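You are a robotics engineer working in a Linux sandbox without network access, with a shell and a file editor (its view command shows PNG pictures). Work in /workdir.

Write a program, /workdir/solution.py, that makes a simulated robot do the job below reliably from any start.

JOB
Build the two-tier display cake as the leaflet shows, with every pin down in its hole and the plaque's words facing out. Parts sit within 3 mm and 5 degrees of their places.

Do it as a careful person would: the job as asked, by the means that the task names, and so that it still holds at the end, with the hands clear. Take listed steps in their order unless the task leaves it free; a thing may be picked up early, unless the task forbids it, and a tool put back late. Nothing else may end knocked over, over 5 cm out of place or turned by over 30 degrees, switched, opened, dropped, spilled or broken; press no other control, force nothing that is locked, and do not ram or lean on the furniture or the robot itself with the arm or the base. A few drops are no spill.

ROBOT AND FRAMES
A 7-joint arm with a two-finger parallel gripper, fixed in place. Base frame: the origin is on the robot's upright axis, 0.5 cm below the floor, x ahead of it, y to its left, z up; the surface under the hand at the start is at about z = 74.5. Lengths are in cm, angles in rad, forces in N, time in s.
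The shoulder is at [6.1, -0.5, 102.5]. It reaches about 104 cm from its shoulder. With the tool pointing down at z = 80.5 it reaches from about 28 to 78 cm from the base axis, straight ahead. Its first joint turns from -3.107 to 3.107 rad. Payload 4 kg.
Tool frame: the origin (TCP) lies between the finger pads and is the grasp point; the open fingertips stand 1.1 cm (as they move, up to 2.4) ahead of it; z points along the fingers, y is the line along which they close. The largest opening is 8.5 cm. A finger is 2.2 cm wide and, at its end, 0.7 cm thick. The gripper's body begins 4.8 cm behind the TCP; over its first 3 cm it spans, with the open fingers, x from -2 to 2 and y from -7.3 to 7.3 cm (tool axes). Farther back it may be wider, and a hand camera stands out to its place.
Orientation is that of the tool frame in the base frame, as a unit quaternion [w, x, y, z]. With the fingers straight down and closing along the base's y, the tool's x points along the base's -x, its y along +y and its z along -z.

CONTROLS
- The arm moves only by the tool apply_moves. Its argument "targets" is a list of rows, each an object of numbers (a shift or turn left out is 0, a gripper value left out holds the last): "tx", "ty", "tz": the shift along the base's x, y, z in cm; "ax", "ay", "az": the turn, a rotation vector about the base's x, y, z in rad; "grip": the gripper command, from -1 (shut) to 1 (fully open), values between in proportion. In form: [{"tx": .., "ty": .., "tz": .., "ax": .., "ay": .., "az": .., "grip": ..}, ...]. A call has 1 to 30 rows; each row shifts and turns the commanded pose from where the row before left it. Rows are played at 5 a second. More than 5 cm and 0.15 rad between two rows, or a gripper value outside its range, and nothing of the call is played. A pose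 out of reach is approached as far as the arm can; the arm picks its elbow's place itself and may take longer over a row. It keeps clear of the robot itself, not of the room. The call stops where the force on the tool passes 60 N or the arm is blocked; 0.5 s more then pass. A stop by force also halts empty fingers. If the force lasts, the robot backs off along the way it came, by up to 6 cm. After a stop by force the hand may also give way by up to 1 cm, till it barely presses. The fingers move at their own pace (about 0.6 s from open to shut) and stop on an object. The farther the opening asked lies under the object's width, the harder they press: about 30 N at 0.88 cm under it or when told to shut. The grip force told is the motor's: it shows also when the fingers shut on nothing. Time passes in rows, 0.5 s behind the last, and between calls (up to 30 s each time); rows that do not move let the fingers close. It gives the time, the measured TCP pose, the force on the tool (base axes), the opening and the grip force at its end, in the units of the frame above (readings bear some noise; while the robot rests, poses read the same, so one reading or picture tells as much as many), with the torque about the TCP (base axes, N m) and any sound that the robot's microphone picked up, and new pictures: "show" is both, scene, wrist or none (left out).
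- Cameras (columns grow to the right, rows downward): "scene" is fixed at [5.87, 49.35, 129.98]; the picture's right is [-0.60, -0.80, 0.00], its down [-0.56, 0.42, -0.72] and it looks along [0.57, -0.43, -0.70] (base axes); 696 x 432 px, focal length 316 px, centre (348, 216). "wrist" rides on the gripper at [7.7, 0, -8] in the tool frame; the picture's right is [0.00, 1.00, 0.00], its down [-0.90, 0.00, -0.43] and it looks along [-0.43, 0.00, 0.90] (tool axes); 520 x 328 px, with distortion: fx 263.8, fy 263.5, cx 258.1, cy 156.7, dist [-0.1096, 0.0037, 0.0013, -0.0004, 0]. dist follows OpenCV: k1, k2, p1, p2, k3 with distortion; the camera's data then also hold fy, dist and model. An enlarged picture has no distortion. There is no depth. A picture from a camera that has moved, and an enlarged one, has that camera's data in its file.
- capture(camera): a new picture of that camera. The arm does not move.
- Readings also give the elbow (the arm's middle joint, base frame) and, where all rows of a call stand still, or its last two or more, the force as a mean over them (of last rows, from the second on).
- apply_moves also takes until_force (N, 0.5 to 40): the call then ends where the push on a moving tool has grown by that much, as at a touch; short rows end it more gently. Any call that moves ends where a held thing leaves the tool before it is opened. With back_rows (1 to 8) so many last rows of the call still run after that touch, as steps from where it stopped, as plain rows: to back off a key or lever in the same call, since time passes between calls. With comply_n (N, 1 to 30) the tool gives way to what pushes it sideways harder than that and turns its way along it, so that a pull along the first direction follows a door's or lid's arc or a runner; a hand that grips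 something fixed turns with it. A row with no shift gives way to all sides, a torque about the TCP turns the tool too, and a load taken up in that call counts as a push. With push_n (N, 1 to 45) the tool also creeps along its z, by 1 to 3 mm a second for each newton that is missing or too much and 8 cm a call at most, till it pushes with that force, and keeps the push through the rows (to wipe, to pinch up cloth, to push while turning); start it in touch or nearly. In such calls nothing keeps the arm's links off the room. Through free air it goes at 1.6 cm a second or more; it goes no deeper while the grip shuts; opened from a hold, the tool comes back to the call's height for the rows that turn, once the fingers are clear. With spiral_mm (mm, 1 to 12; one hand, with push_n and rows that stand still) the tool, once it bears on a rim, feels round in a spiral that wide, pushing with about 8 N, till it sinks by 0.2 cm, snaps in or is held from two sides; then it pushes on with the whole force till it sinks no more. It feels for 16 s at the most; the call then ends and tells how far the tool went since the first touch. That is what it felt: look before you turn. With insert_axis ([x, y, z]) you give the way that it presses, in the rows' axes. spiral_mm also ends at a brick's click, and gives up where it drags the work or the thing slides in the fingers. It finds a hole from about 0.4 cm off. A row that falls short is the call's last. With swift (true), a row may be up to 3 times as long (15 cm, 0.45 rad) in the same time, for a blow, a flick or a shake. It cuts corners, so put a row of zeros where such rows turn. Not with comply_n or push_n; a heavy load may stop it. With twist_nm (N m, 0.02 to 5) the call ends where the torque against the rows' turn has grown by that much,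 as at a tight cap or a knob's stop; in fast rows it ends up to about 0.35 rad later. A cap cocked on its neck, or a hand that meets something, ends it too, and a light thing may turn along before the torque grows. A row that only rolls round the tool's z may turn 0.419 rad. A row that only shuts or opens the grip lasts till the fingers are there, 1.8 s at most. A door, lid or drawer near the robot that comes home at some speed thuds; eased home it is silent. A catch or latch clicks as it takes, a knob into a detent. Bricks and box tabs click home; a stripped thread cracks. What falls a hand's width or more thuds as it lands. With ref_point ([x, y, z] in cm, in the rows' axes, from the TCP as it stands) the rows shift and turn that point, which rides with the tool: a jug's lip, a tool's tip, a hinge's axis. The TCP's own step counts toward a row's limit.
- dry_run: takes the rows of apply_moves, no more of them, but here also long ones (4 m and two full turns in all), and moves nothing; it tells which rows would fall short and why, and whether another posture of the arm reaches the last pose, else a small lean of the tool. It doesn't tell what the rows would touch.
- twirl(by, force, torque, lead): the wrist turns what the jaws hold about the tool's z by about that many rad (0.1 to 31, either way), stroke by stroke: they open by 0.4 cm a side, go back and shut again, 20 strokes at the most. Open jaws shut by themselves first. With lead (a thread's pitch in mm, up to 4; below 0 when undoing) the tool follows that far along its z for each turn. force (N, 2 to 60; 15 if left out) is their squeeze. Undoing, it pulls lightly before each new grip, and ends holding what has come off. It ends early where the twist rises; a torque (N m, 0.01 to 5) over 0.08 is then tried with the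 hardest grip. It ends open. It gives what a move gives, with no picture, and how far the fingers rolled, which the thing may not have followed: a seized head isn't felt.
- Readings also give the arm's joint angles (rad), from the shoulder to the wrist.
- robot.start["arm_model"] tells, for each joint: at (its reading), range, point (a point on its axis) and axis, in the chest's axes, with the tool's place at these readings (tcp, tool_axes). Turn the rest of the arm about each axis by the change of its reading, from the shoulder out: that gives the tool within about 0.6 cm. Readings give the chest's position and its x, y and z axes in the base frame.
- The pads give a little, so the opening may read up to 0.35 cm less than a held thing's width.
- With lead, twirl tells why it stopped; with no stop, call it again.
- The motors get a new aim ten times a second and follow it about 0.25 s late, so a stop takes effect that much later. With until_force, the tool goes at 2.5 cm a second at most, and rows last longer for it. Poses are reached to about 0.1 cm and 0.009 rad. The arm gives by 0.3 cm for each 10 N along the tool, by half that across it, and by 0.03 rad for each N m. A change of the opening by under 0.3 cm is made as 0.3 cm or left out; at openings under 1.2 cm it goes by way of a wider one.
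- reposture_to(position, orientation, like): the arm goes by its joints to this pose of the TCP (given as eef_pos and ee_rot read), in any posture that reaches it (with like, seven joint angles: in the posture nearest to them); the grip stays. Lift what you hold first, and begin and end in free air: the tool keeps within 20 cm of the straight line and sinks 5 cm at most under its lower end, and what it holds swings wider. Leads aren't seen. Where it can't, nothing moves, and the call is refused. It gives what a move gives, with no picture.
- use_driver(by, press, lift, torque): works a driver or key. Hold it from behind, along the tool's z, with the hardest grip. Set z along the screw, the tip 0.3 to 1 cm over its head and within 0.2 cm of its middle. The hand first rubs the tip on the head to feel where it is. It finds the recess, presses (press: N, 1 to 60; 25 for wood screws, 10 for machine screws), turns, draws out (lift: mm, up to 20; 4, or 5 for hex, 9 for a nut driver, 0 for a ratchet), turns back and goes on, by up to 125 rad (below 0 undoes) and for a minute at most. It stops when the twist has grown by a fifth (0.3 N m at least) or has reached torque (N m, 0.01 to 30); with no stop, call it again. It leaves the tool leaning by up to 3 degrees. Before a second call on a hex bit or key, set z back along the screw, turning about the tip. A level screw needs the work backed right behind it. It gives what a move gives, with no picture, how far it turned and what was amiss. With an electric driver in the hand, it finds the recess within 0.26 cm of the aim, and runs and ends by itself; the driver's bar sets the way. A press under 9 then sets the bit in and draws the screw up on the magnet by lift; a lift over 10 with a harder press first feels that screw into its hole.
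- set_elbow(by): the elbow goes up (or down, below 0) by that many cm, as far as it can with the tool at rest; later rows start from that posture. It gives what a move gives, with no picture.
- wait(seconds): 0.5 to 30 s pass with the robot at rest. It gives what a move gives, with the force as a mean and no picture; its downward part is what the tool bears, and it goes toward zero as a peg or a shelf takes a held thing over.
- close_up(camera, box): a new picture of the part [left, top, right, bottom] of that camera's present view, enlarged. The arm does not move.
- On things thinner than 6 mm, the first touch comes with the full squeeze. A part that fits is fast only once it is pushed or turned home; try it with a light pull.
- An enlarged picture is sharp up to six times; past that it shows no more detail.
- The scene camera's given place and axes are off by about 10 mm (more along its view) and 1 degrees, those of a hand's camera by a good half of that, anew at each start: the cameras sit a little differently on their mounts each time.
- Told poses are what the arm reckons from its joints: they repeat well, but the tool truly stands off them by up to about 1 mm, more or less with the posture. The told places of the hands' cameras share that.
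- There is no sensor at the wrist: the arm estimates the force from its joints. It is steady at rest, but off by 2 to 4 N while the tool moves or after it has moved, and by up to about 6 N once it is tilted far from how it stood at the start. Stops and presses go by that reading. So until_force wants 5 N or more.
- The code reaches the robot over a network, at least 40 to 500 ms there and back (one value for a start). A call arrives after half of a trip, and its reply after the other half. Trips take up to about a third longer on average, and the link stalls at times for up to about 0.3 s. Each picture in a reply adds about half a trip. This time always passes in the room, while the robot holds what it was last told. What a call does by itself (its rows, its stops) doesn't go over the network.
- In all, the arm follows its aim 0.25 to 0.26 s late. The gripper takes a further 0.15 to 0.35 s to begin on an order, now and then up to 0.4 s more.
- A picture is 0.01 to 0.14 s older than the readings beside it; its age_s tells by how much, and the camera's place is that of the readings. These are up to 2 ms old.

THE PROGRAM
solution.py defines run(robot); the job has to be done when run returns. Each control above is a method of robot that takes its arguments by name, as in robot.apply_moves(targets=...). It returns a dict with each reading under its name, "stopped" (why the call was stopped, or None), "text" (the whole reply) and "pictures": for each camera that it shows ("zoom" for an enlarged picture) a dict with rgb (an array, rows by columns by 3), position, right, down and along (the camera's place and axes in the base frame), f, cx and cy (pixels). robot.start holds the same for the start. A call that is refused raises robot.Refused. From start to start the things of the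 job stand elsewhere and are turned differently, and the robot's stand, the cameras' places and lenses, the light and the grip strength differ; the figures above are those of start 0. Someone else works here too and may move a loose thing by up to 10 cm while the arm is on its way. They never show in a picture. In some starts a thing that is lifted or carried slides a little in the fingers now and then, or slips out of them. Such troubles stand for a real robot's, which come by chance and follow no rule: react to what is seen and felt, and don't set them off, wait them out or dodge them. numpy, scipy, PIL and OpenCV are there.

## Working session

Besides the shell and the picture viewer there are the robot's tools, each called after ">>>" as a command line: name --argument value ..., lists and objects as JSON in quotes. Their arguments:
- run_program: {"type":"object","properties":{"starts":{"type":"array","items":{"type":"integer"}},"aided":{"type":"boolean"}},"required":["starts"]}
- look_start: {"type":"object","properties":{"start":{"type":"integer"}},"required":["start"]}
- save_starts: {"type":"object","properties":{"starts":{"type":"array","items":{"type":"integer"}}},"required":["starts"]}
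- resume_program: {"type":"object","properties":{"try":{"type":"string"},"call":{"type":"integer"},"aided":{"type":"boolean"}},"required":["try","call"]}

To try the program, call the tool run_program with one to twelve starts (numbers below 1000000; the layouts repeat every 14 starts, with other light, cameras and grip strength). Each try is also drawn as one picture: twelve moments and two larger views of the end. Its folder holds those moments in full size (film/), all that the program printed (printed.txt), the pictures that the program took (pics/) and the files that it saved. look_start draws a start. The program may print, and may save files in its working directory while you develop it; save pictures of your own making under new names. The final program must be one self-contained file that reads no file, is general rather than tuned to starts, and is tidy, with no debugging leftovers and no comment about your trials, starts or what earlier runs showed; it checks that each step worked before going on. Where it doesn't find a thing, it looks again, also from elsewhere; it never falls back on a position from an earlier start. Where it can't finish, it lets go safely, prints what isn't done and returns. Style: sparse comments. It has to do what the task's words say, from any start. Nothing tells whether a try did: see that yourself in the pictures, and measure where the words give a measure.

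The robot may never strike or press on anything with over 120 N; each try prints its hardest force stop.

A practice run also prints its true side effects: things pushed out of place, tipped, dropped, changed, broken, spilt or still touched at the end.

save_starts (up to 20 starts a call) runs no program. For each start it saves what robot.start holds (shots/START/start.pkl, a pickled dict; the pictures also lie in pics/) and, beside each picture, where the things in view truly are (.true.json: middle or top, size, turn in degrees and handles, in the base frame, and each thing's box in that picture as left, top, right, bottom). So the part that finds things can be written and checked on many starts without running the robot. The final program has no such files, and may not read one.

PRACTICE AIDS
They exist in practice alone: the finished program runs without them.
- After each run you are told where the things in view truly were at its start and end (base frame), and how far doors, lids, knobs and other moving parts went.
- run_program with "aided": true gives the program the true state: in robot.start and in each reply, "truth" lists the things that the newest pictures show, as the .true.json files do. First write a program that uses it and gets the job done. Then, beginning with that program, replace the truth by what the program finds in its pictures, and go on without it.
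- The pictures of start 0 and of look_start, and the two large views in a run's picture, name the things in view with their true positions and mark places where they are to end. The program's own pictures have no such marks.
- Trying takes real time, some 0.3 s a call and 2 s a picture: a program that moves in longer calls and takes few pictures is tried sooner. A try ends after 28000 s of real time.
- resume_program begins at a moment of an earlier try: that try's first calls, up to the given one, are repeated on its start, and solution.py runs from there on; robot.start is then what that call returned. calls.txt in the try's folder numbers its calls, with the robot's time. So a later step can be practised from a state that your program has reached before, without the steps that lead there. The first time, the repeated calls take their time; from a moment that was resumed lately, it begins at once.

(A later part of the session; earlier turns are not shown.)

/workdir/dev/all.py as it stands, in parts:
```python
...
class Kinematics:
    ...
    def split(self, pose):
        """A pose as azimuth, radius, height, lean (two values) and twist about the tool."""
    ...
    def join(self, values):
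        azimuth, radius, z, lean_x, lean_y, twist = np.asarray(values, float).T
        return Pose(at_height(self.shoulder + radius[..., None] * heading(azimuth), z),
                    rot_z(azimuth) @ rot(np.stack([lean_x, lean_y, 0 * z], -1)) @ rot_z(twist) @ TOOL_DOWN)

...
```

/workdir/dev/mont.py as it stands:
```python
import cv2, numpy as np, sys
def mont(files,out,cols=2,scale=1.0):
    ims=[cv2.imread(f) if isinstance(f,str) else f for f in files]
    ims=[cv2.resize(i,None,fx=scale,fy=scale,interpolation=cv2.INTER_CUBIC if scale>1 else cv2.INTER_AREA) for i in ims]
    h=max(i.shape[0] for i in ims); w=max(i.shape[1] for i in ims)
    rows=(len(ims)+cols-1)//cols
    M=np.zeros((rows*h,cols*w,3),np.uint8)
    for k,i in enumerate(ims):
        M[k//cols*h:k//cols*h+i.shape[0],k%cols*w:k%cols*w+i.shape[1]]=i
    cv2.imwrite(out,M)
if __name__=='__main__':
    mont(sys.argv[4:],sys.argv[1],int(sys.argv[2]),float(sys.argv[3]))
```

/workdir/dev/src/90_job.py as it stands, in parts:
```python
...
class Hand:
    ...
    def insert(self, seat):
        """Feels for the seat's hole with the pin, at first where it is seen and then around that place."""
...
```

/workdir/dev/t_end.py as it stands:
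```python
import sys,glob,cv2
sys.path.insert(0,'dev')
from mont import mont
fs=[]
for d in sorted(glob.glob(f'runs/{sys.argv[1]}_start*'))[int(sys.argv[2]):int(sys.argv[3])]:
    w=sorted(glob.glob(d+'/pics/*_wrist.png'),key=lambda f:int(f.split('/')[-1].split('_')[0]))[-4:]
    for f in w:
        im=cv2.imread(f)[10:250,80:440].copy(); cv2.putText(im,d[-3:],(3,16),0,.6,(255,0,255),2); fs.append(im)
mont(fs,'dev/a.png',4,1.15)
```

View /workdir/dev/a.png

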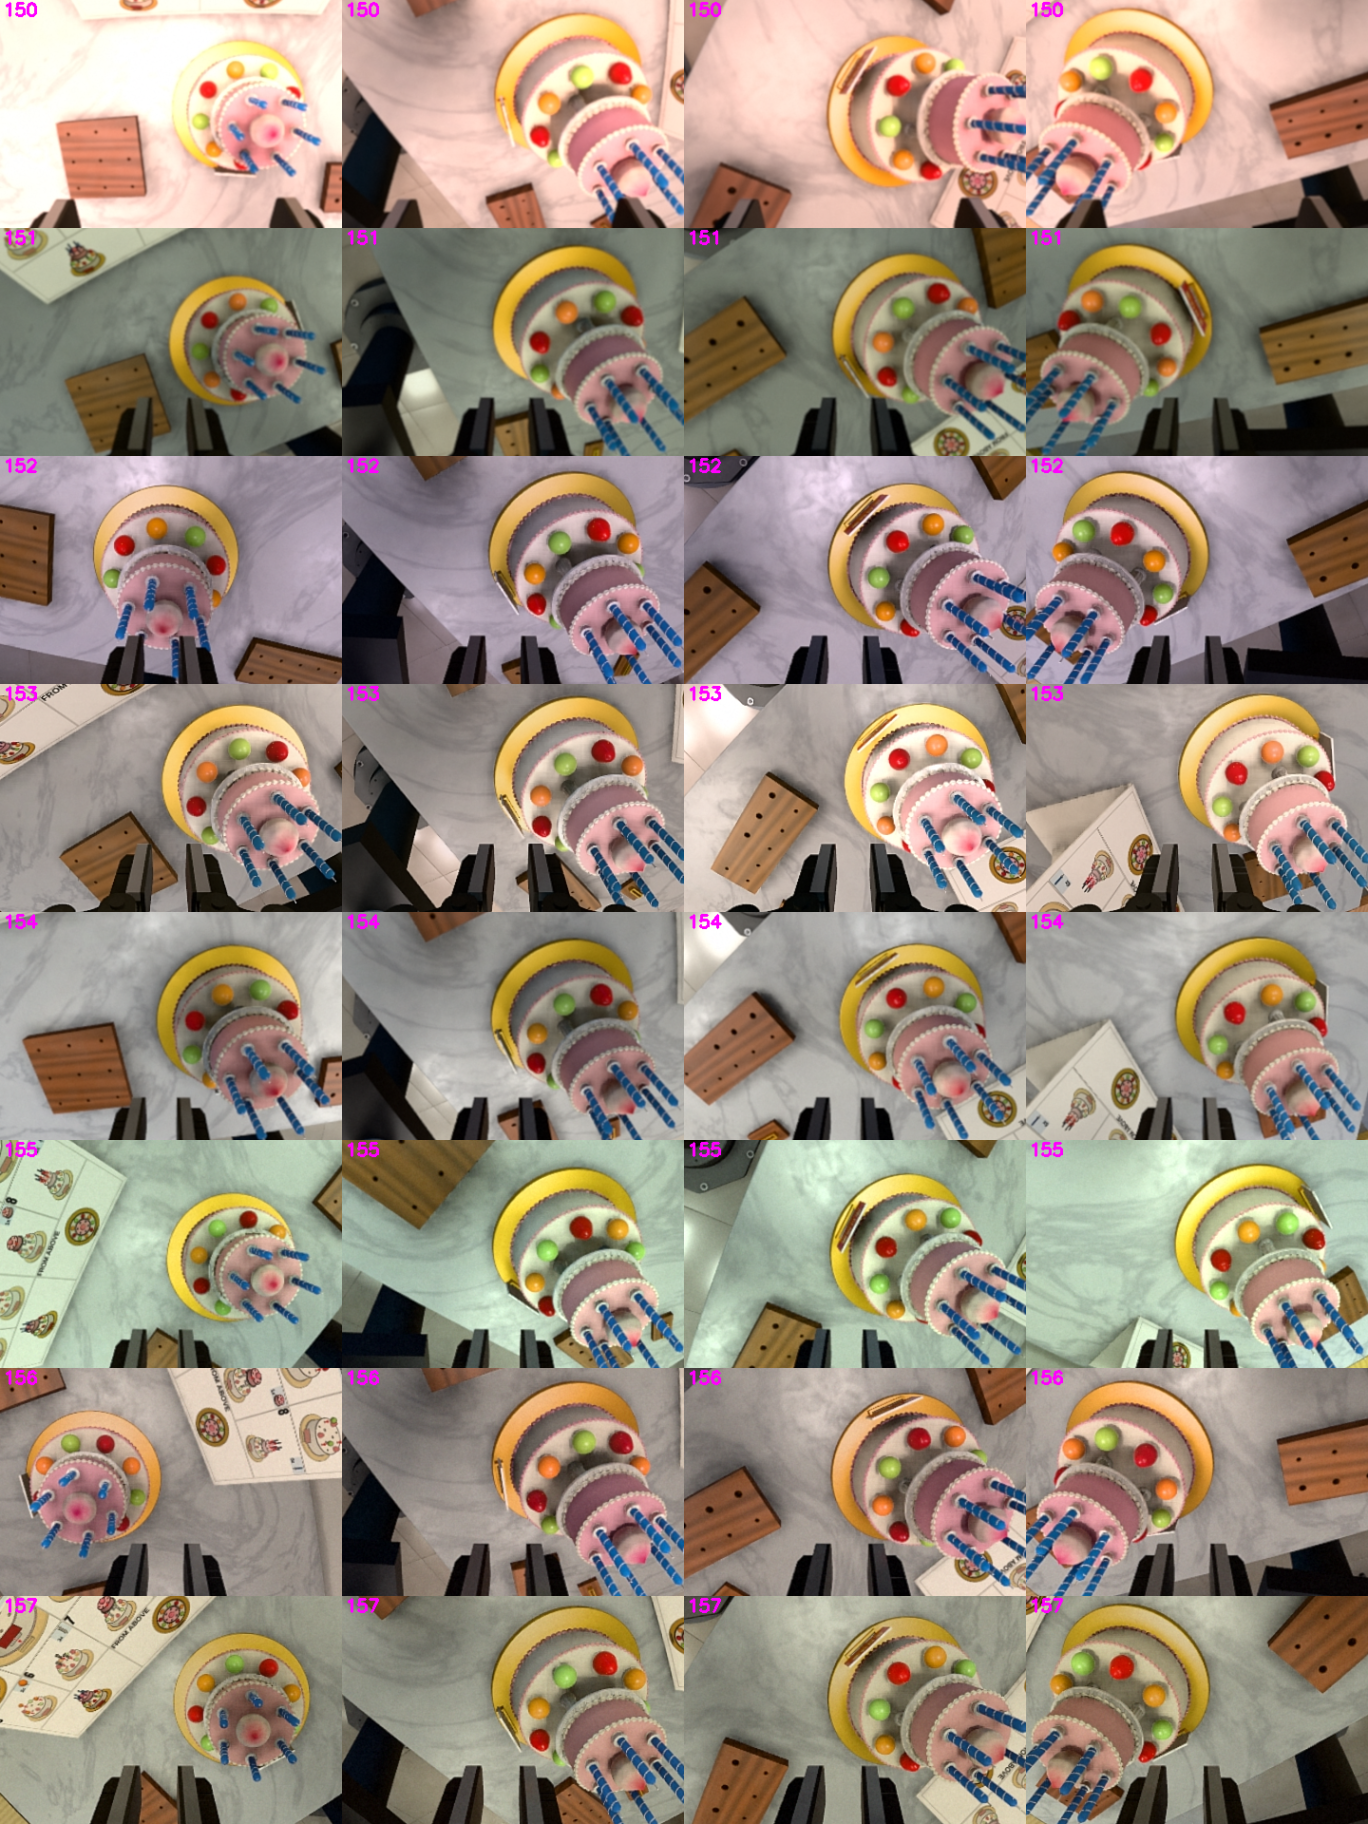

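```bash
cd /workdir && cat > dev/t_ev.py <<'E'
import glob,cv2,sys
sys.path.insert(0,'dev')
from mont import mont
fs=[]; N=int(sys.argv[1])
for a in sys.argv[2:]:
    r,s,c=a.split('/'); c=int(c); d=f'runs/{r}_start{s}'
    L=[l.split() for l in open(d+'/calls.txt')]
    P=[l for l in L if l[3] in('capture','close_up')]
    F=sorted(glob.glob(d+'/pics/*.png'),key=lambda f:int(f.split('/')[-1].split('_')[0]))
    F=F[len(F)-len(P):] if len(F)>=len(P) else F
    print(a,len(P),len(F),' '.join(f'{l[0]}:{l[1]}:{l[3][:3]}' for l in L[c-16:c+1]))
    k=[i for i,l in enumerate(P) if int(l[0])<=c][-1]
    for i in range(k-N+2,k+2):
        im=cv2.imread(F[i]); cv2.putText(im,f'{s} c{P[i][0]}',(3,22),0,.8,(255,0,255),2); fs.append(im)
mont(fs,'dev/a.png',N,0.55)
E
python3 dev/t_ev.py 6 050/138/72 050/143/170 050/145/501 054/150/161 054/150/703 054/154/263 054/155/622
```

```text
050/138/72 231 231 57:116.0:app 58:116.2:clo 59:119.3:app 60:119.5:clo 61:122.8:app 62:123.0:clo 63:125.5:app 64:127.9:app 65:129.2:app 66:129.4:clo 67:131.9:app 68:134.1:app 69:136.0:app 70:136.1:clo 71:139.7:app 72:139.9:cap 73:142.3:app
050/143/170 257 257 155:300.4:clo 156:306.0:app 157:306.1:cap 158:306.4:clo 159:309.6:app 160:312.1:app 161:313.1:app 162:315.0:app 163:320.6:app 164:322.7:app 165:325.6:app 166:327.0:app 167:328.9:app 168:332.6:set 169:336.8:app 170:336.9:cap 171:338.6:app
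050/145/501 244 244 486:950.0:app 487:952.0:app 488:953.8:app 489:953.8:clo 490:955.7:app 491:955.8:clo 492:962.1:app 493:965.1:app 494:965.2:clo 495:966.9:app 496:968.9:app 497:970.9:app 498:970.9:clo 499:971.9:app 500:977.0:app 501:977.0:cap 502:979.1:app
054/150/161 261 261 146:300.2:clo 147:303.5:app 148:303.6:clo 149:307.1:app 150:307.2:clo 151:309.3:app 152:315.4:app 153:317.5:app 154:317.6:clo 155:319.9:app 156:321.9:app 157:323.7:app 158:323.8:clo 159:331.1:app 160:331.9:app 161:331.9:cap 162:336.4:app
054/150/703 261 261 688:1369.1:clo 689:1371.5:app 690:1373.1:app 691:1374.9:app 692:1375.0:clo 693:1379.6:app 694:1379.7:cap 695:1379.9:clo 696:1382.9:app 697:1387.3:app 698:1388.6:app 699:1390.4:app 700:1392.3:app 701:1392.4:clo 702:1394.7:app 703:1394.8:cap 704:1397.1:app
054/154/263 254 254 248:548.4:app 249:548.7:clo 250:552.7:app 251:553.0:clo 252:555.3:set 253:558.1:app 254:558.4:clo 255:561.9:app 256:562.2:clo 257:572.0:app 258:573.8:app 259:576.0:app 260:576.4:clo 261:577.7:app 262:581.9:app 263:582.1:cap 264:584.6:app
054/155/622 269 269 607:1214.3:app 608:1215.4:app 609:1217.6:app 610:1218.6:app 611:1219.9:app 612:1222.4:app 613:1223.4:app 614:1225.2:app 615:1231.8:app 616:1235.1:app 617:1236.8:app 618:1241.6:app 619:1243.2:app 620:1245.1:app 621:1250.5:app 622:1250.7:cap 623:1252.8:app
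```

View /workdir/dev/a.png

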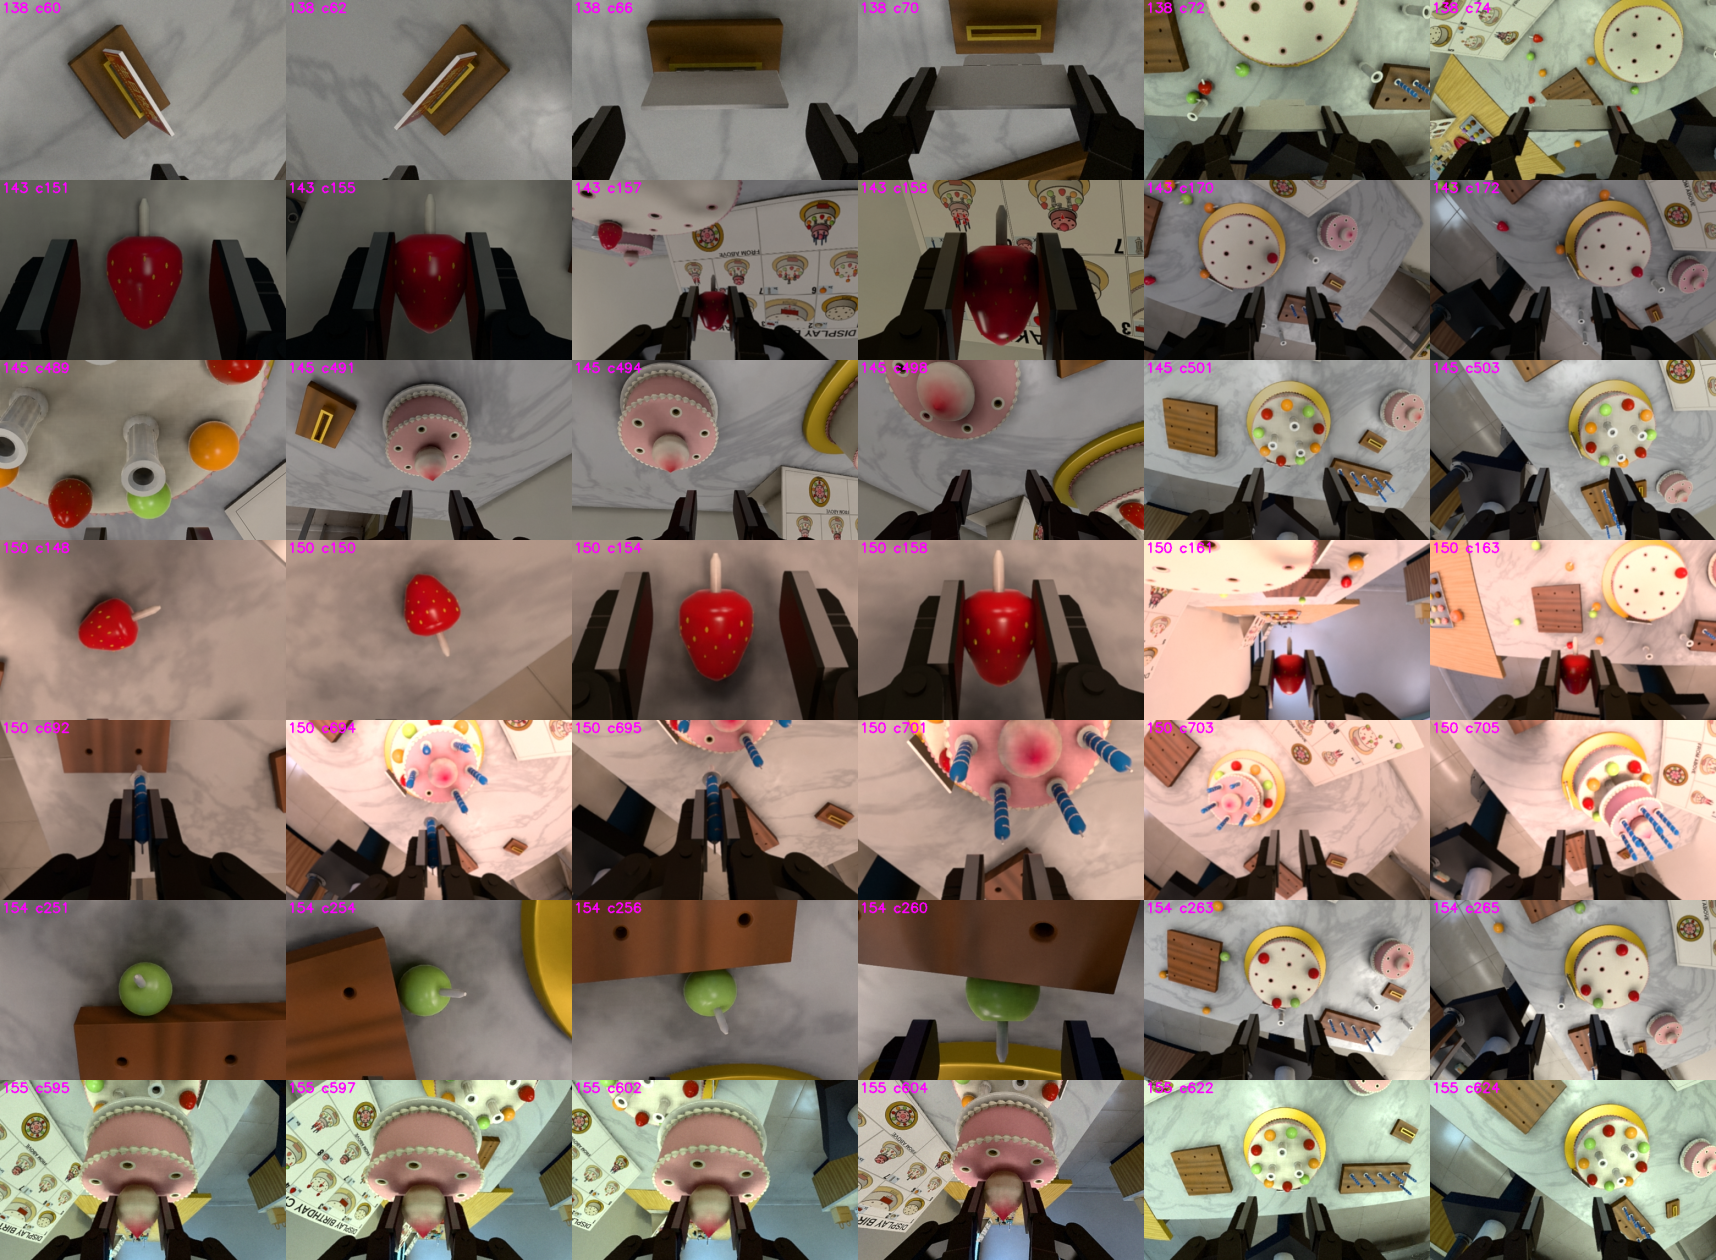

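```bash
cd /workdir && sed -n 548,622p runs/054_start155/calls.txt | awk '{printf "%s:%s:%s ", $1,$2,substr($4,1,3)}'; echo; sed -n 748,772p runs/054_start150/calls.txt | awk '{printf "%s:%s:%s ", $1,$2,substr($4,1,3)}'; echo; python3 dev/t_ev.py 5 054/155/545 054/155/560 054/155/575 054/155/590 054/150/765 050/143/222 | cut -c1-30
```

```text
548:1136.2:app 549:1137.1:app 550:1137.3:cap 551:1138.9:app 552:1139.0:cap 553:1140.1:set 554:1141.7:app 555:1142.8:rep 556:1144.4:app 557:1144.5:cap 558:1146.0:app 559:1146.5:clo 560:1149.6:app 561:1152.2:app 562:1153.2:app 563:1154.4:app 564:1156.7:app 565:1157.8:app 566:1158.9:app 567:1161.2:app 568:1162.2:app 569:1164.1:app 570:1165.2:app 571:1165.3:cap 572:1167.0:app 573:1167.2:cap 574:1168.2:set 575:1169.9:app 576:1171.0:rep 577:1172.5:app 578:1172.7:cap 579:1174.0:app 580:1174.4:clo 581:1177.5:app 582:1180.0:app 583:1181.0:app 584:1182.0:app 585:1184.5:app 586:1185.5:app 587:1186.5:app 588:1188.8:app 589:1189.8:app 590:1190.9:app 591:1193.4:app 592:1194.4:app 593:1196.3:app 594:1197.1:app 595:1197.3:cap 596:1199.0:app 597:1199.2:cap 598:1200.2:set 599:1201.9:app 600:1203.0:rep 601:1204.4:app 602:1204.6:cap 603:1206.7:app 604:1207.1:clo 605:1211.0:app 606:1213.3:app 607:1214.3:app 608:1215.4:app 609:1217.6:app 610:1218.6:app 611:1219.9:app 612:1222.4:app 613:1223.4:app 614:1225.2:app 615:1231.8:app 616:1235.1:app 617:1236.8:app 618:1241.6:app 619:1243.2:app 620:1245.1:app 621:1250.5:app 622:1250.7:cap 
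748:1462.2:app 749:1462.3:cap 750:1465.2:app 751:1465.2:cap 752:1467.3:app 753:1467.4:cap 754:1470.2:app 755:1470.3:cap 756:1479.8:app 757:1479.9:clo 758:1485.1:app 759:1485.2:clo 760:1488.2:app 761:1488.3:clo 762:1492.0:app 763:1492.1:clo 764:1496.5:app 765:1496.6:cap 766:1500.0:app 767:1500.1:cap 768:1504.6:app 769:1504.7:cap 770:1510.2:app 771:1510.3:cap 772:1513.8:app 
054/155/545 269 269 530:1102.8
054/155/560 269 269 545:1130.0
054/155/575 269 269 560:1149.6
054/155/590 269 269 575:1169.9
054/150/765 261 261 750:1465.2
050/143/222 257 257 207:387.0:
```

View /workdir/dev/a.png

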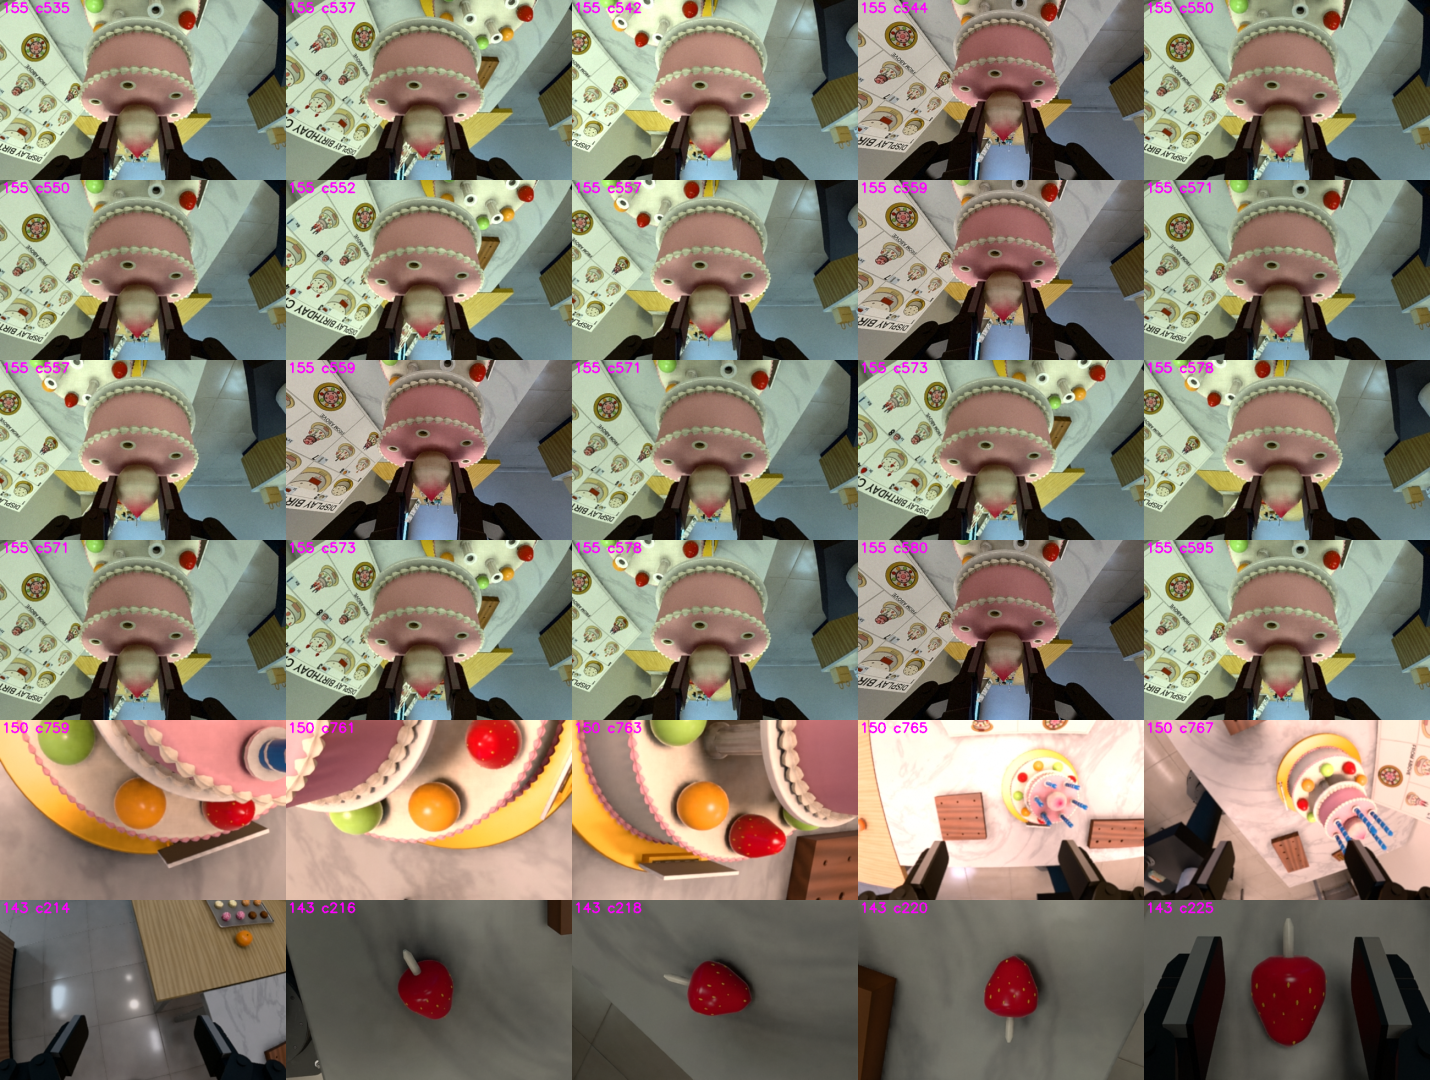

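```bash
cd /workdir; grep -n "#" solution.py | grep -v "# -----" | cut -c1-170; cmp solution.py dev/final_050.py && echo same
```

```text
23:TROUBLE = (Setback, ValueError, IndexError, cv2.error)  # the last three: a fit had too little to go on
136:MAST_AZIMUTH = 1.92  # beyond this, the upper arm meets the camera mast
300:# Hue in degrees (from, to), saturation (from, to) and brightness against the table's (from, to).
511:# A part's frame lies where its pin meets its body, with z up; the plaque's words face along x.
1062:# The large cake's frame lies at the middle of its top, with x toward the plaque's slot.
1169:LEAFLET_PLAN = [-10.05, 5.3]  # where its round picture of the cake from above is printed
1189:    points = points[np.unique(np.rint(points / 1.2), axis=0, return_index=True)[1]]  # one vote for each spot
1360:# Across and along a held part, with a handicap for each.
1442:    if len(seen) > 3 and not pin_shows(kind, pose, views, 1):  # a pin that shows from no side is in a hole
1840:        if kind is SMALL_CAKE and not self.part.upright:  # its turn is known only once it stands
1854:            onward += (0.65 if kind is STRAWBERRY else 0.2) * (next_rest - onward)  # how likely it is to tip over
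1992:SLACK_GRIP, FIRM_GRIP = 8.0, 18.5  # N
2060:            flat = kind in (PLAQUE, CANDLE) and not part.upright  # the fingertips have to brush the ground
2181:            if kind is SMALL_CAKE:  # it would swing in the fingers while the hand looks around
2210:                if depth > (0.25 if kind is CANDLE else 0.58):  # a candle that sticks would lift the small cake
same
```

>>> run_program --starts '[158,159,160,161,162,163,164,165]'

```text
start 158: the program ran to its end; ended at 1663 s after 768 calls; force stops 0; side effects: none; picture: runs/055_start158/film.png
truly, at the start (base frame, cm): large display cake middle [45.5, 45.9, 77.3], turned -57.0 degrees; wax strawberry middle [13.0, 73.5, 74.7], turned 128.0 degrees; green melon ball middle [35.1, 33.1, 75.1], turned -150.0 degrees; orange melon ball middle [6.1, 59.6, 74.6], turned 158.0 degrees; wax strawberry middle [20.1, 34.9, 74.7], turned 46.0 degrees; green melon ball middle [12.2, 50.4, 75.1], turned 168.0 degrees; orange melon ball middle [29.4, 87.7, 75.1], turned 82.0 degrees; wax strawberry middle [23.0, 85.6, 74.7], turned 32.0 degrees; green melon ball middle [44.7, 61.8, 74.4], turned -20.0 degrees; orange melon ball middle [39.0, 57.1, 75.1], turned 127.0 degrees; cake pillar middle [37.9, 10.1, 76.5], turned 46.0 degrees; cake pillar middle [36.2, 17.7, 76.5], turned -83.0 degrees; cake pillar middle [61.1, 1.8, 76.5], turned -175.0 degrees; small display cake middle [68.8, 27.6, 78.3], turned -34.0 degrees; birthday candle middle [50.5, 6.8, 77.9], turned 122.0 degrees; birthday candle middle [44.7, 24.9, 77.9], turned 122.0 degrees
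truly, at the end (base frame, cm): large display cake middle [45.5, 45.9, 77.3], turned -57.0 degrees; green melon ball middle [40.6, 51.0, 81.7], turned 135.0 degrees; orange melon ball middle [49.8, 51.5, 81.7], turned -100.0 degrees; wax strawberry middle [39.6, 42.0, 82.0], turned -12.0 degrees; green melon ball middle [43.5, 39.1, 81.7], turned 139.0 degrees; orange melon ball middle [38.4, 46.7, 81.7], turned 7.0 degrees; wax strawberry middle [45.1, 52.9, 82.0], turned -43.0 degrees; orange melon ball middle [48.3, 39.4, 81.7], turned -45.0 degrees; cake pillar middle [45.6, 42.3, 82.9], turned -116.0 degrees; cake pillar middle [42.2, 47.5, 82.9], turned -171.0 degrees; small display cake middle [45.4, 45.9, 90.0], turned -57.0 degrees; birthday candle middle [49.1, 46.0, 93.3], turned 34.0 degrees; birthday candle middle [43.4, 48.9, 93.3], turned -71.0 degrees; birthday candle middle [47.4, 42.8, 93.3], turned -161.0 degrees; birthday candle middle [41.7, 45.7, 93.3], turned -146.0 degrees; birthday candle middle [47.1, 49.1, 93.3], turned -85.0 degrees
The cake is built.

start 159: the program ran to its end; ended at 1260 s after 655 calls; force stops 0; side effects: none; picture: runs/055_start159/film.png
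truly, at the start (base frame, cm): large display cake middle [40.8, 43.6, 78.0], turned -55.0 degrees; wax strawberry middle [34.7, 60.7, 75.4], turned -145.0 degrees; green melon ball middle [12.6, 50.8, 75.9], turned -95.0 degrees; orange melon ball middle [4.5, 54.9, 75.9], turned -138.0 degrees; wax strawberry middle [27.6, 73.4, 75.4], turned -150.0 degrees; green melon ball middle [-4.5, 70.1, 75.1], turned 142.0 degrees; orange melon ball middle [10.4, 78.3, 75.1], turned 66.0 degrees; wax strawberry middle [41.2, 63.9, 75.4], turned -176.0 degrees; green melon ball middle [28.6, 38.1, 75.9], turned -10.0 degrees; orange melon ball middle [16.3, 35.4, 75.1], turned 158.0 degrees; cake pillar middle [37.9, 11.2, 77.2], turned 27.0 degrees; cake pillar middle [64.4, -1.3, 77.2], turned -16.0 degrees; cake pillar middle [30.4, 24.2, 77.2], turned -16.0 degrees; small display cake middle [65.1, 34.1, 79.0], turned 49.0 degrees; birthday candle middle [51.5, 4.5, 78.6], turned 125.0 degrees; birthday candle middle [44.7, 22.2, 78.6], turned 125.0 degrees
truly, at the end (base frame, cm): large display cake middle [40.8, 43.6, 78.0], turned -55.0 degrees; wax strawberry middle [35.0, 39.5, 82.7], turned 156.0 degrees; green melon ball middle [39.0, 36.7, 82.4], turned -131.0 degrees; orange melon ball middle [43.8, 37.2, 82.4], turned 78.0 degrees; wax strawberry middle [40.2, 50.7, 82.7], turned -66.0 degrees; green melon ball middle [47.7, 45.4, 82.4], turned 114.0 degrees; orange melon ball middle [44.9, 49.4, 82.4], turned -68.0 degrees; wax strawberry middle [47.2, 40.6, 82.7], turned 68.0 degrees; green melon ball middle [35.8, 48.6, 82.4], turned 57.0 degrees; orange melon ball middle [33.7, 44.2, 82.4], turned -89.0 degrees; cake pillar middle [43.8, 45.7,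 83.6], turned -148.0 degrees; cake pillar middle [37.6, 45.1, 83.6], turned -131.0 degrees; cake pillar middle [41.2, 40.0, 83.6], turned -101.0 degrees; small display cake middle [40.9, 43.6, 90.7], turned 65.0 degrees; birthday candle middle [42.5, 47.0, 94.0], turned 115.0 degrees; birthday candle middle [43.0, 40.6, 94.0], turned -51.0 degrees
The cake is built.

start 160: the program ran to its end; ended at 1706 s after 748 calls; force stops 0; side effects: none; picture: runs/055_start160/film.png
truly, at the start (base frame, cm): large display cake middle [45.7, 52.4, 78.1], turned 125.0 degrees; wax strawberry middle [41.8, 71.2, 75.6], turned -77.0 degrees; green melon ball middle [25.6, 48.5, 75.3], turned -36.0 degrees; orange melon ball middle [14.5, 55.7, 76.0], turned -108.0 degrees; wax strawberry middle [19.7, 83.4, 75.5], turned -168.0 degrees; green melon ball middle [11.9, 55.4, 76.0], turned -179.0 degrees; orange melon ball middle [12.1, 52.9, 75.5], turned 122.0 degrees; wax strawberry middle [27.5, 84.5, 75.5], turned 5.0 degrees; green melon ball middle [5.9, 73.5, 76.0], turned 30.0 degrees; orange melon ball middle [32.2, 49.4, 76.0], turned -24.0 degrees; cake pillar middle [31.5, 28.4, 77.4], turned 171.0 degrees; cake pillar middle [28.8, 33.1, 77.4], turned 72.0 degrees; cake pillar middle [63.8, 14.8, 77.4], turned 126.0 degrees; small display cake middle [58.7, 35.2, 79.2], turned -125.0 degrees; birthday candle middle [48.9, 11.0, 78.7], turned 128.0 degrees; birthday candle middle [41.3, 28.3, 78.7], turned 128.0 degrees
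truly, at the end (base frame, cm): large display cake middle [45.7, 52.4, 78.1], turned 125.0 degrees; wax strawberry middle [39.3, 55.4, 82.9], turned 2.0 degrees; green melon ball middle [38.9, 50.5, 82.6], turned -119.0 degrees; orange melon ball middle [52.9, 51.8, 82.6], turned 37.0 degrees; wax strawberry middle [46.4, 45.3, 82.9], turned 33.0 degrees; green melon ball middle [50.7, 47.4, 82.6], turned 136.0 degrees; orange melon ball middle [41.6, 46.6, 82.6], turned -105.0 degrees; wax strawberry middle [51.6, 56.5, 82.9], turned 67.0 degrees; green melon ball middle [47.6, 59.2, 82.6], turned 20.0 degrees; orange melon ball middle [42.7, 58.8, 82.6], turned 5.0 degrees; cake pillar middle [42.8, 50.3, 83.7], turned 117.0 degrees; small display cake middle [45.8, 52.4, 90.8], turned 5.0 degrees; birthday candle middle [42.1, 52.1, 94.2], turned 61.0 degrees; birthday candle middle [49.4, 52.7, 94.2], turned -126.0 degrees; birthday candle middle [43.6, 55.4, 94.2], turned -14.0 degrees; birthday candle middle [47.9, 49.4, 94.1], turned -12.0 degrees
The cake is built.

start 161: the program ran to its end; ended at 1608 s after 711 calls; force stops 0; side effects: none; picture: runs/055_start161/film.png
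truly, at the start (base frame, cm): large display cake middle [47.2, 55.4, 77.2], turned -131.0 degrees; wax strawberry middle [22.4, 52.9, 74.7], turned -141.0 degrees; green melon ball middle [9.0, 58.4, 75.2], turned 17.0 degrees; orange melon ball middle [36.3, 45.3, 74.3], turned -35.0 degrees; wax strawberry middle [40.9, 39.5, 74.6], turned -139.0 degrees; green melon ball middle [24.6, 81.6, 75.1], turned -130.0 degrees; orange melon ball middle [19.7, 49.6, 74.3], turned -126.0 degrees; wax strawberry middle [13.4, 83.0, 74.6], turned -98.0 degrees; green melon ball middle [13.4, 72.7, 74.3], turned 105.0 degrees; orange melon ball middle [31.0, 78.9, 74.3], turned 167.0 degrees; cake pillar middle [64.4, 9.8, 76.4], turned -94.0 degrees; cake pillar middle [38.9, 29.0, 76.4], turned -80.0 degrees; cake pillar middle [71.9, 16.8, 76.4], turned 120.0 degrees; small display cake middle [67.5, 41.2, 78.2], turned -9.0 degrees; birthday candle middle [61.1, 18.6, 77.8], turned 140.0 degrees; birthday candle middle [50.0, 34.0, 77.8], turned 140.0 degrees
truly, at the end (base frame, cm): large display cake middle [47.3, 55.4, 77.2], turned -132.0 degrees; wax strawberry middle [45.8, 48.4, 82.0], turned -57.0 degrees; green melon ball middle [40.1, 55.6, 81.6], turned 167.0 degrees; orange melon ball middle [53.9, 52.8, 81.6], turned -150.0 degrees; wax strawberry middle [42.0, 60.1, 82.0], turned 3.0 degrees; green melon ball middle [50.6, 49.2, 81.6], turned -69.0 degrees; orange melon ball middle [41.7, 51.0, 81.6], turned -157.0 degrees; wax strawberry middle [54.0, 57.7, 82.0], turned 2.0 degrees; green melon ball middle [51.0, 61.4, 81.6], turned -164.0 degrees; orange melon ball middle [46.2, 62.4, 81.6], turned -179.0 degrees; cake pillar middle [50.0, 53.0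, 82.8], turned -136.0 degrees; cake pillar middle [43.9, 54.3, 82.8], turned -167.0 degrees; small display cake middle [47.4, 55.4, 89.9], turned -11.0 degrees; birthday candle middle [48.5, 51.9, 93.2], turned 159.0 degrees; birthday candle middle [51.0, 54.7, 93.2], turned -171.0 degrees; birthday candle middle [46.2, 58.9, 93.2], turned -51.0 degrees
The cake is built.

start 162: the program ran to its end; ended at 1580 s after 698 calls; force stops 0; side effects: none; picture: runs/055_start162/film.png
truly, at the start (base frame, cm): large display cake middle [47.6, 39.8, 77.5], turned -38.0 degrees; wax strawberry middle [11.4, 64.6, 75.0], turned 74.0 degrees; green melon ball middle [39.7, 67.8, 74.6], turned -25.0 degrees; orange melon ball middle [21.8, 39.6, 74.6], turned -140.0 degrees; wax strawberry middle [29.1, 68.6, 74.9], turned 80.0 degrees; green melon ball middle [22.8, 75.4, 74.6], turned 114.0 degrees; orange melon ball middle [9.3, 62.0, 75.4], turned -75.0 degrees; wax strawberry middle [25.4, 28.6, 75.0], turned -121.0 degrees; green melon ball middle [43.3, 25.4, 75.4], turned -65.0 degrees; orange melon ball middle [7.4, 48.7, 74.6], turned -78.0 degrees; cake pillar middle [58.9, 20.3, 76.7], turned -143.0 degrees; cake pillar middle [41.2, 15.0, 76.7], turned -94.0 degrees; cake pillar middle [54.3, 23.8, 76.7], turned 179.0 degrees; small display cake middle [71.5, 30.6, 78.5], turned -28.0 degrees; birthday candle middle [64.3, 0.0, 78.1], turned 138.0 degrees; birthday candle middle [53.8, 15.8, 78.1], turned 138.0 degrees
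truly, at the end (base frame, cm): large display cake middle [47.6, 39.8, 77.5], turned -38.0 degrees; wax strawberry middle [44.9, 46.4, 82.3], turned -52.0 degrees; green melon ball middle [47.9, 32.8, 81.9], turned -90.0 degrees; orange melon ball middle [40.7, 38.3, 81.9], turned -36.0 degrees; wax strawberry middle [54.6, 38.9, 82.3], turned 98.0 degrees; green melon ball middle [53.6, 43.7, 81.9], turned 118.0 degrees; orange melon ball middle [52.4, 34.6, 81.9], turned -11.0 degrees; wax strawberry middle [43.3, 34.2, 82.3], turned -115.0 degrees; green melon ball middle [41.3, 43.1, 81.9], turned 114.0 degrees; orange melon ball middle [49.8, 46.6, 81.9], turned 45.0 degrees; cake pillar middle [49.9, 42.8, 83.1], turned -45.0 degrees; cake pillar middle [49.1, 36.5, 83.1], turned -146.0 degrees; cake pillar middle [44.1, 40.4, 83.1], turned 82.0 degrees; small display cake middle [47.7, 39.9, 90.2], turned -157.0 degrees; birthday candle middle [47.3, 36.2, 93.5], turned 145.0 degrees; birthday candle middle [44.8, 42.2, 93.5], turned 145.0 degrees
The cake is built.

start 163: the program ran to its end; ended at 1340 s after 669 calls; force stops 0; side effects: none; picture: runs/055_start163/film.png
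truly, at the start (base frame, cm): large display cake middle [53.2, 15.9, 78.4], turned -87.0 degrees; wax strawberry middle [68.6, 41.5, 75.9], turned -160.0 degrees; green melon ball middle [43.1, 54.7, 76.0], turned 80.0 degrees; orange melon ball middle [40.5, 33.0, 75.5], turned 106.0 degrees; wax strawberry middle [28.6, 36.9, 75.8], turned 102.0 degrees; green melon ball middle [42.1, 51.9, 76.3], turned -168.0 degrees; orange melon ball middle [35.6, 27.7, 75.5], turned 61.0 degrees; wax strawberry middle [35.1, 47.2, 75.9], turned -171.0 degrees; green melon ball middle [34.5, 33.0, 75.5], turned -122.0 degrees; orange melon ball middle [65.6, 36.5, 75.7], turned -84.0 degrees; cake pillar middle [32.3, -6.3, 77.6], turned 76.0 degrees; cake pillar middle [38.0, 5.9, 77.6], turned 128.0 degrees; cake pillar middle [31.8, 14.0, 77.6], turned -164.0 degrees; small display cake middle [64.3, -7.2, 79.4], turned 34.0 degrees; birthday candle middle [39.6, -23.6, 79.0], turned 91.0 degrees; birthday candle middle [44.1, -5.1, 79.0], turned 91.0 degrees
truly, at the end (base frame, cm): large display cake middle [53.2, 15.9, 78.4], turned -87.0 degrees; wax strawberry middle [46.2, 15.5, 83.2], turned -16.0 degrees; green melon ball middle [60.0, 13.8, 82.8], turned 48.0 degrees; orange melon ball middle [47.5, 20.2, 82.8], turned 179.0 degrees; wax strawberry middle [56.4, 22.2, 83.2], turned -71.0 degrees; green melon ball middle [48.1, 11.0, 82.8], turned -2.0 degrees; orange melon ball middle [59.7, 18.7, 82.8], turned 27.0 degrees; wax strawberry middle [57.2, 10.0, 83.2], turned 70.0 degrees; green melon ball middle [51.6, 22.8, 82.8], turned -110.0 degrees; orange melon ball middle [52.4, 8.8, 82.8], turned 120.0 degrees; cake pillar middle [51.7, 12.7, 84.0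], turned -116.0 degrees; cake pillar middle [51.3, 18.9, 84.0], turned 101.0 degrees; cake pillar middle [56.9, 16.1, 84.0], turned -41.0 degrees; small display cake middle [53.4, 15.9, 91.1], turned 33.0 degrees; birthday candle middle [56.7, 14.2, 94.4], turned 4.0 degrees; birthday candle middle [53.1, 19.6, 94.4], turned -71.0 degrees
The cake is built.

start 164: the program ran to its end; ended at 1433 s after 747 calls; force stops 0; side effects: none; picture: runs/055_start164/film.png
truly, at the start (base frame, cm): large display cake middle [64.1, 20.8, 78.7], turned -98.0 degrees; wax strawberry middle [38.4, 22.9, 76.1], turned 169.0 degrees; green melon ball middle [55.0, 36.2, 75.8], turned -15.0 degrees; orange melon ball middle [69.9, 41.8, 76.6], turned -5.0 degrees; wax strawberry middle [43.0, 44.5, 76.1], turned -180.0 degrees; green melon ball middle [52.2, 64.4, 76.6], turned 45.0 degrees; orange melon ball middle [44.9, 33.5, 75.8], turned -64.0 degrees; wax strawberry middle [46.7, 21.0, 76.2], turned 163.0 degrees; green melon ball middle [77.5, 52.0, 76.0], turned -84.0 degrees; orange melon ball middle [57.1, 34.9, 76.6], turned -13.0 degrees; cake pillar middle [42.8, 18.5, 77.9], turned -113.0 degrees; cake pillar middle [51.4, -28.9, 77.9], turned 35.0 degrees; cake pillar middle [47.4, 7.4, 77.9], turned -44.0 degrees; small display cake middle [68.0, -3.2, 79.7], turned 114.0 degrees; birthday candle middle [44.1, -16.4, 79.3], turned 86.0 degrees; birthday candle middle [49.9, 1.7, 79.3], turned 86.0 degrees
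truly, at the end (base frame, cm): large display cake middle [64.1, 20.8, 78.7], turned -98.0 degrees; wax strawberry middle [68.4, 26.4, 83.5], turned -50.0 degrees; green melon ball middle [58.1, 17.0, 83.1], turned -139.0 degrees; orange melon ball middle [71.0, 22.3, 83.1], turned 65.0 degrees; wax strawberry middle [57.1, 21.7, 83.5], turned 66.0 degrees; green melon ball middle [63.8, 27.8, 83.1], turned 36.0 degrees; orange melon ball middle [62.0, 14.0, 83.1], turned -15.0 degrees; wax strawberry middle [66.8, 14.2, 83.5], turned 14.0 degrees; green melon ball middle [70.4, 17.5, 83.1], turned 171.0 degrees; orange melon ball middle [59.4, 26.0, 83.1], turned 78.0 degrees; cake pillar middle [61.9, 18.0, 84.3], turned -150.0 degrees; cake pillar middle [62.8, 24.1, 84.3], turned 42.0 degrees; small display cake middle [64.2, 20.8, 91.4], turned -98.0 degrees; birthday candle middle [67.1, 18.5, 94.7], turned -11.0 degrees; birthday candle middle [64.7, 24.4, 94.7], turned -28.0 degrees; birthday candle middle [61.3, 23.0, 94.7], turned -56.0 degrees
The cake is built.

start 165: the program ran to its end; ended at 2934 s after 1523 calls; force stops 0; side effects: none; picture: runs/055_start165/film.png
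truly, at the start (base frame, cm): large display cake middle [48.8, 34.9, 77.2], turned 14.0 degrees; wax strawberry middle [37.5, 70.3, 74.6], turned 179.0 degrees; green melon ball middle [64.2, 52.2, 74.3], turned -126.0 degrees; orange melon ball middle [51.0, 65.2, 74.3], turned 44.0 degrees; wax strawberry middle [34.0, 44.7, 74.6], turned 152.0 degrees; green melon ball middle [62.0, 65.1, 75.0], turned -143.0 degrees; orange melon ball middle [46.2, 48.4, 74.8], turned 38.0 degrees; wax strawberry middle [29.8, 59.7, 74.6], turned -78.0 degrees; green melon ball middle [32.8, 34.9, 74.3], turned 148.0 degrees; orange melon ball middle [27.9, 57.4, 74.9], turned -46.0 degrees; cake pillar middle [56.5, -7.8, 76.4], turned 111.0 degrees; cake pillar middle [63.7, -9.0, 76.4], turned 125.0 degrees; cake pillar middle [34.3, 19.6, 76.4], turned -154.0 degrees; small display cake middle [61.6, 14.5, 78.2], turned -24.0 degrees; birthday candle middle [43.2, -5.7, 77.8], turned 103.0 degrees; birthday candle middle [43.5, 13.3, 77.8], turned 103.0 degrees
truly, at the end (base frame, cm): large display cake middle [48.8, 34.9, 77.2], turned 14.0 degrees; wax strawberry middle [53.9, 39.8, 81.9], turned -93.0 degrees; green melon ball middle [42.3, 32.0, 81.6], turned -116.0 degrees; orange melon ball middle [44.9, 40.8, 81.6], turned -44.0 degrees; wax strawberry middle [42.0, 36.9, 81.9], turned 91.0 degrees; green melon ball middle [54.6, 30.7, 81.6], turned -48.0 degrees; orange melon ball middle [45.6, 28.5, 81.6], turned 49.0 degrees; wax strawberry middle [50.5, 28.0, 81.9], turned 44.0 degrees; green melon ball middle [49.6, 42.0, 81.6], turned 26.0 degrees; orange melon ball middle [55.9, 35.3, 81.6], turned -165.0 degrees; cake pillar middle [48.0, 38.4,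 82.8], turned 39.0 degrees; cake pillar middle [46.2, 32.4, 82.8], turned -86.0 degrees; cake pillar middle [52.2, 33.9, 82.8], turned -47.0 degrees; small display cake middle [66.4, 9.8, 75.7], turned 45.0 degrees; birthday candle middle [43.2, -5.7, 77.8], turned 103.0 degrees; birthday candle middle [43.5, 13.3, 77.8], turned 103.0 degrees
Stopped: the small cake cannot be gripped where it lies.
Not in place: small cake, candle, candle, candle, candle, candle, candle.
```

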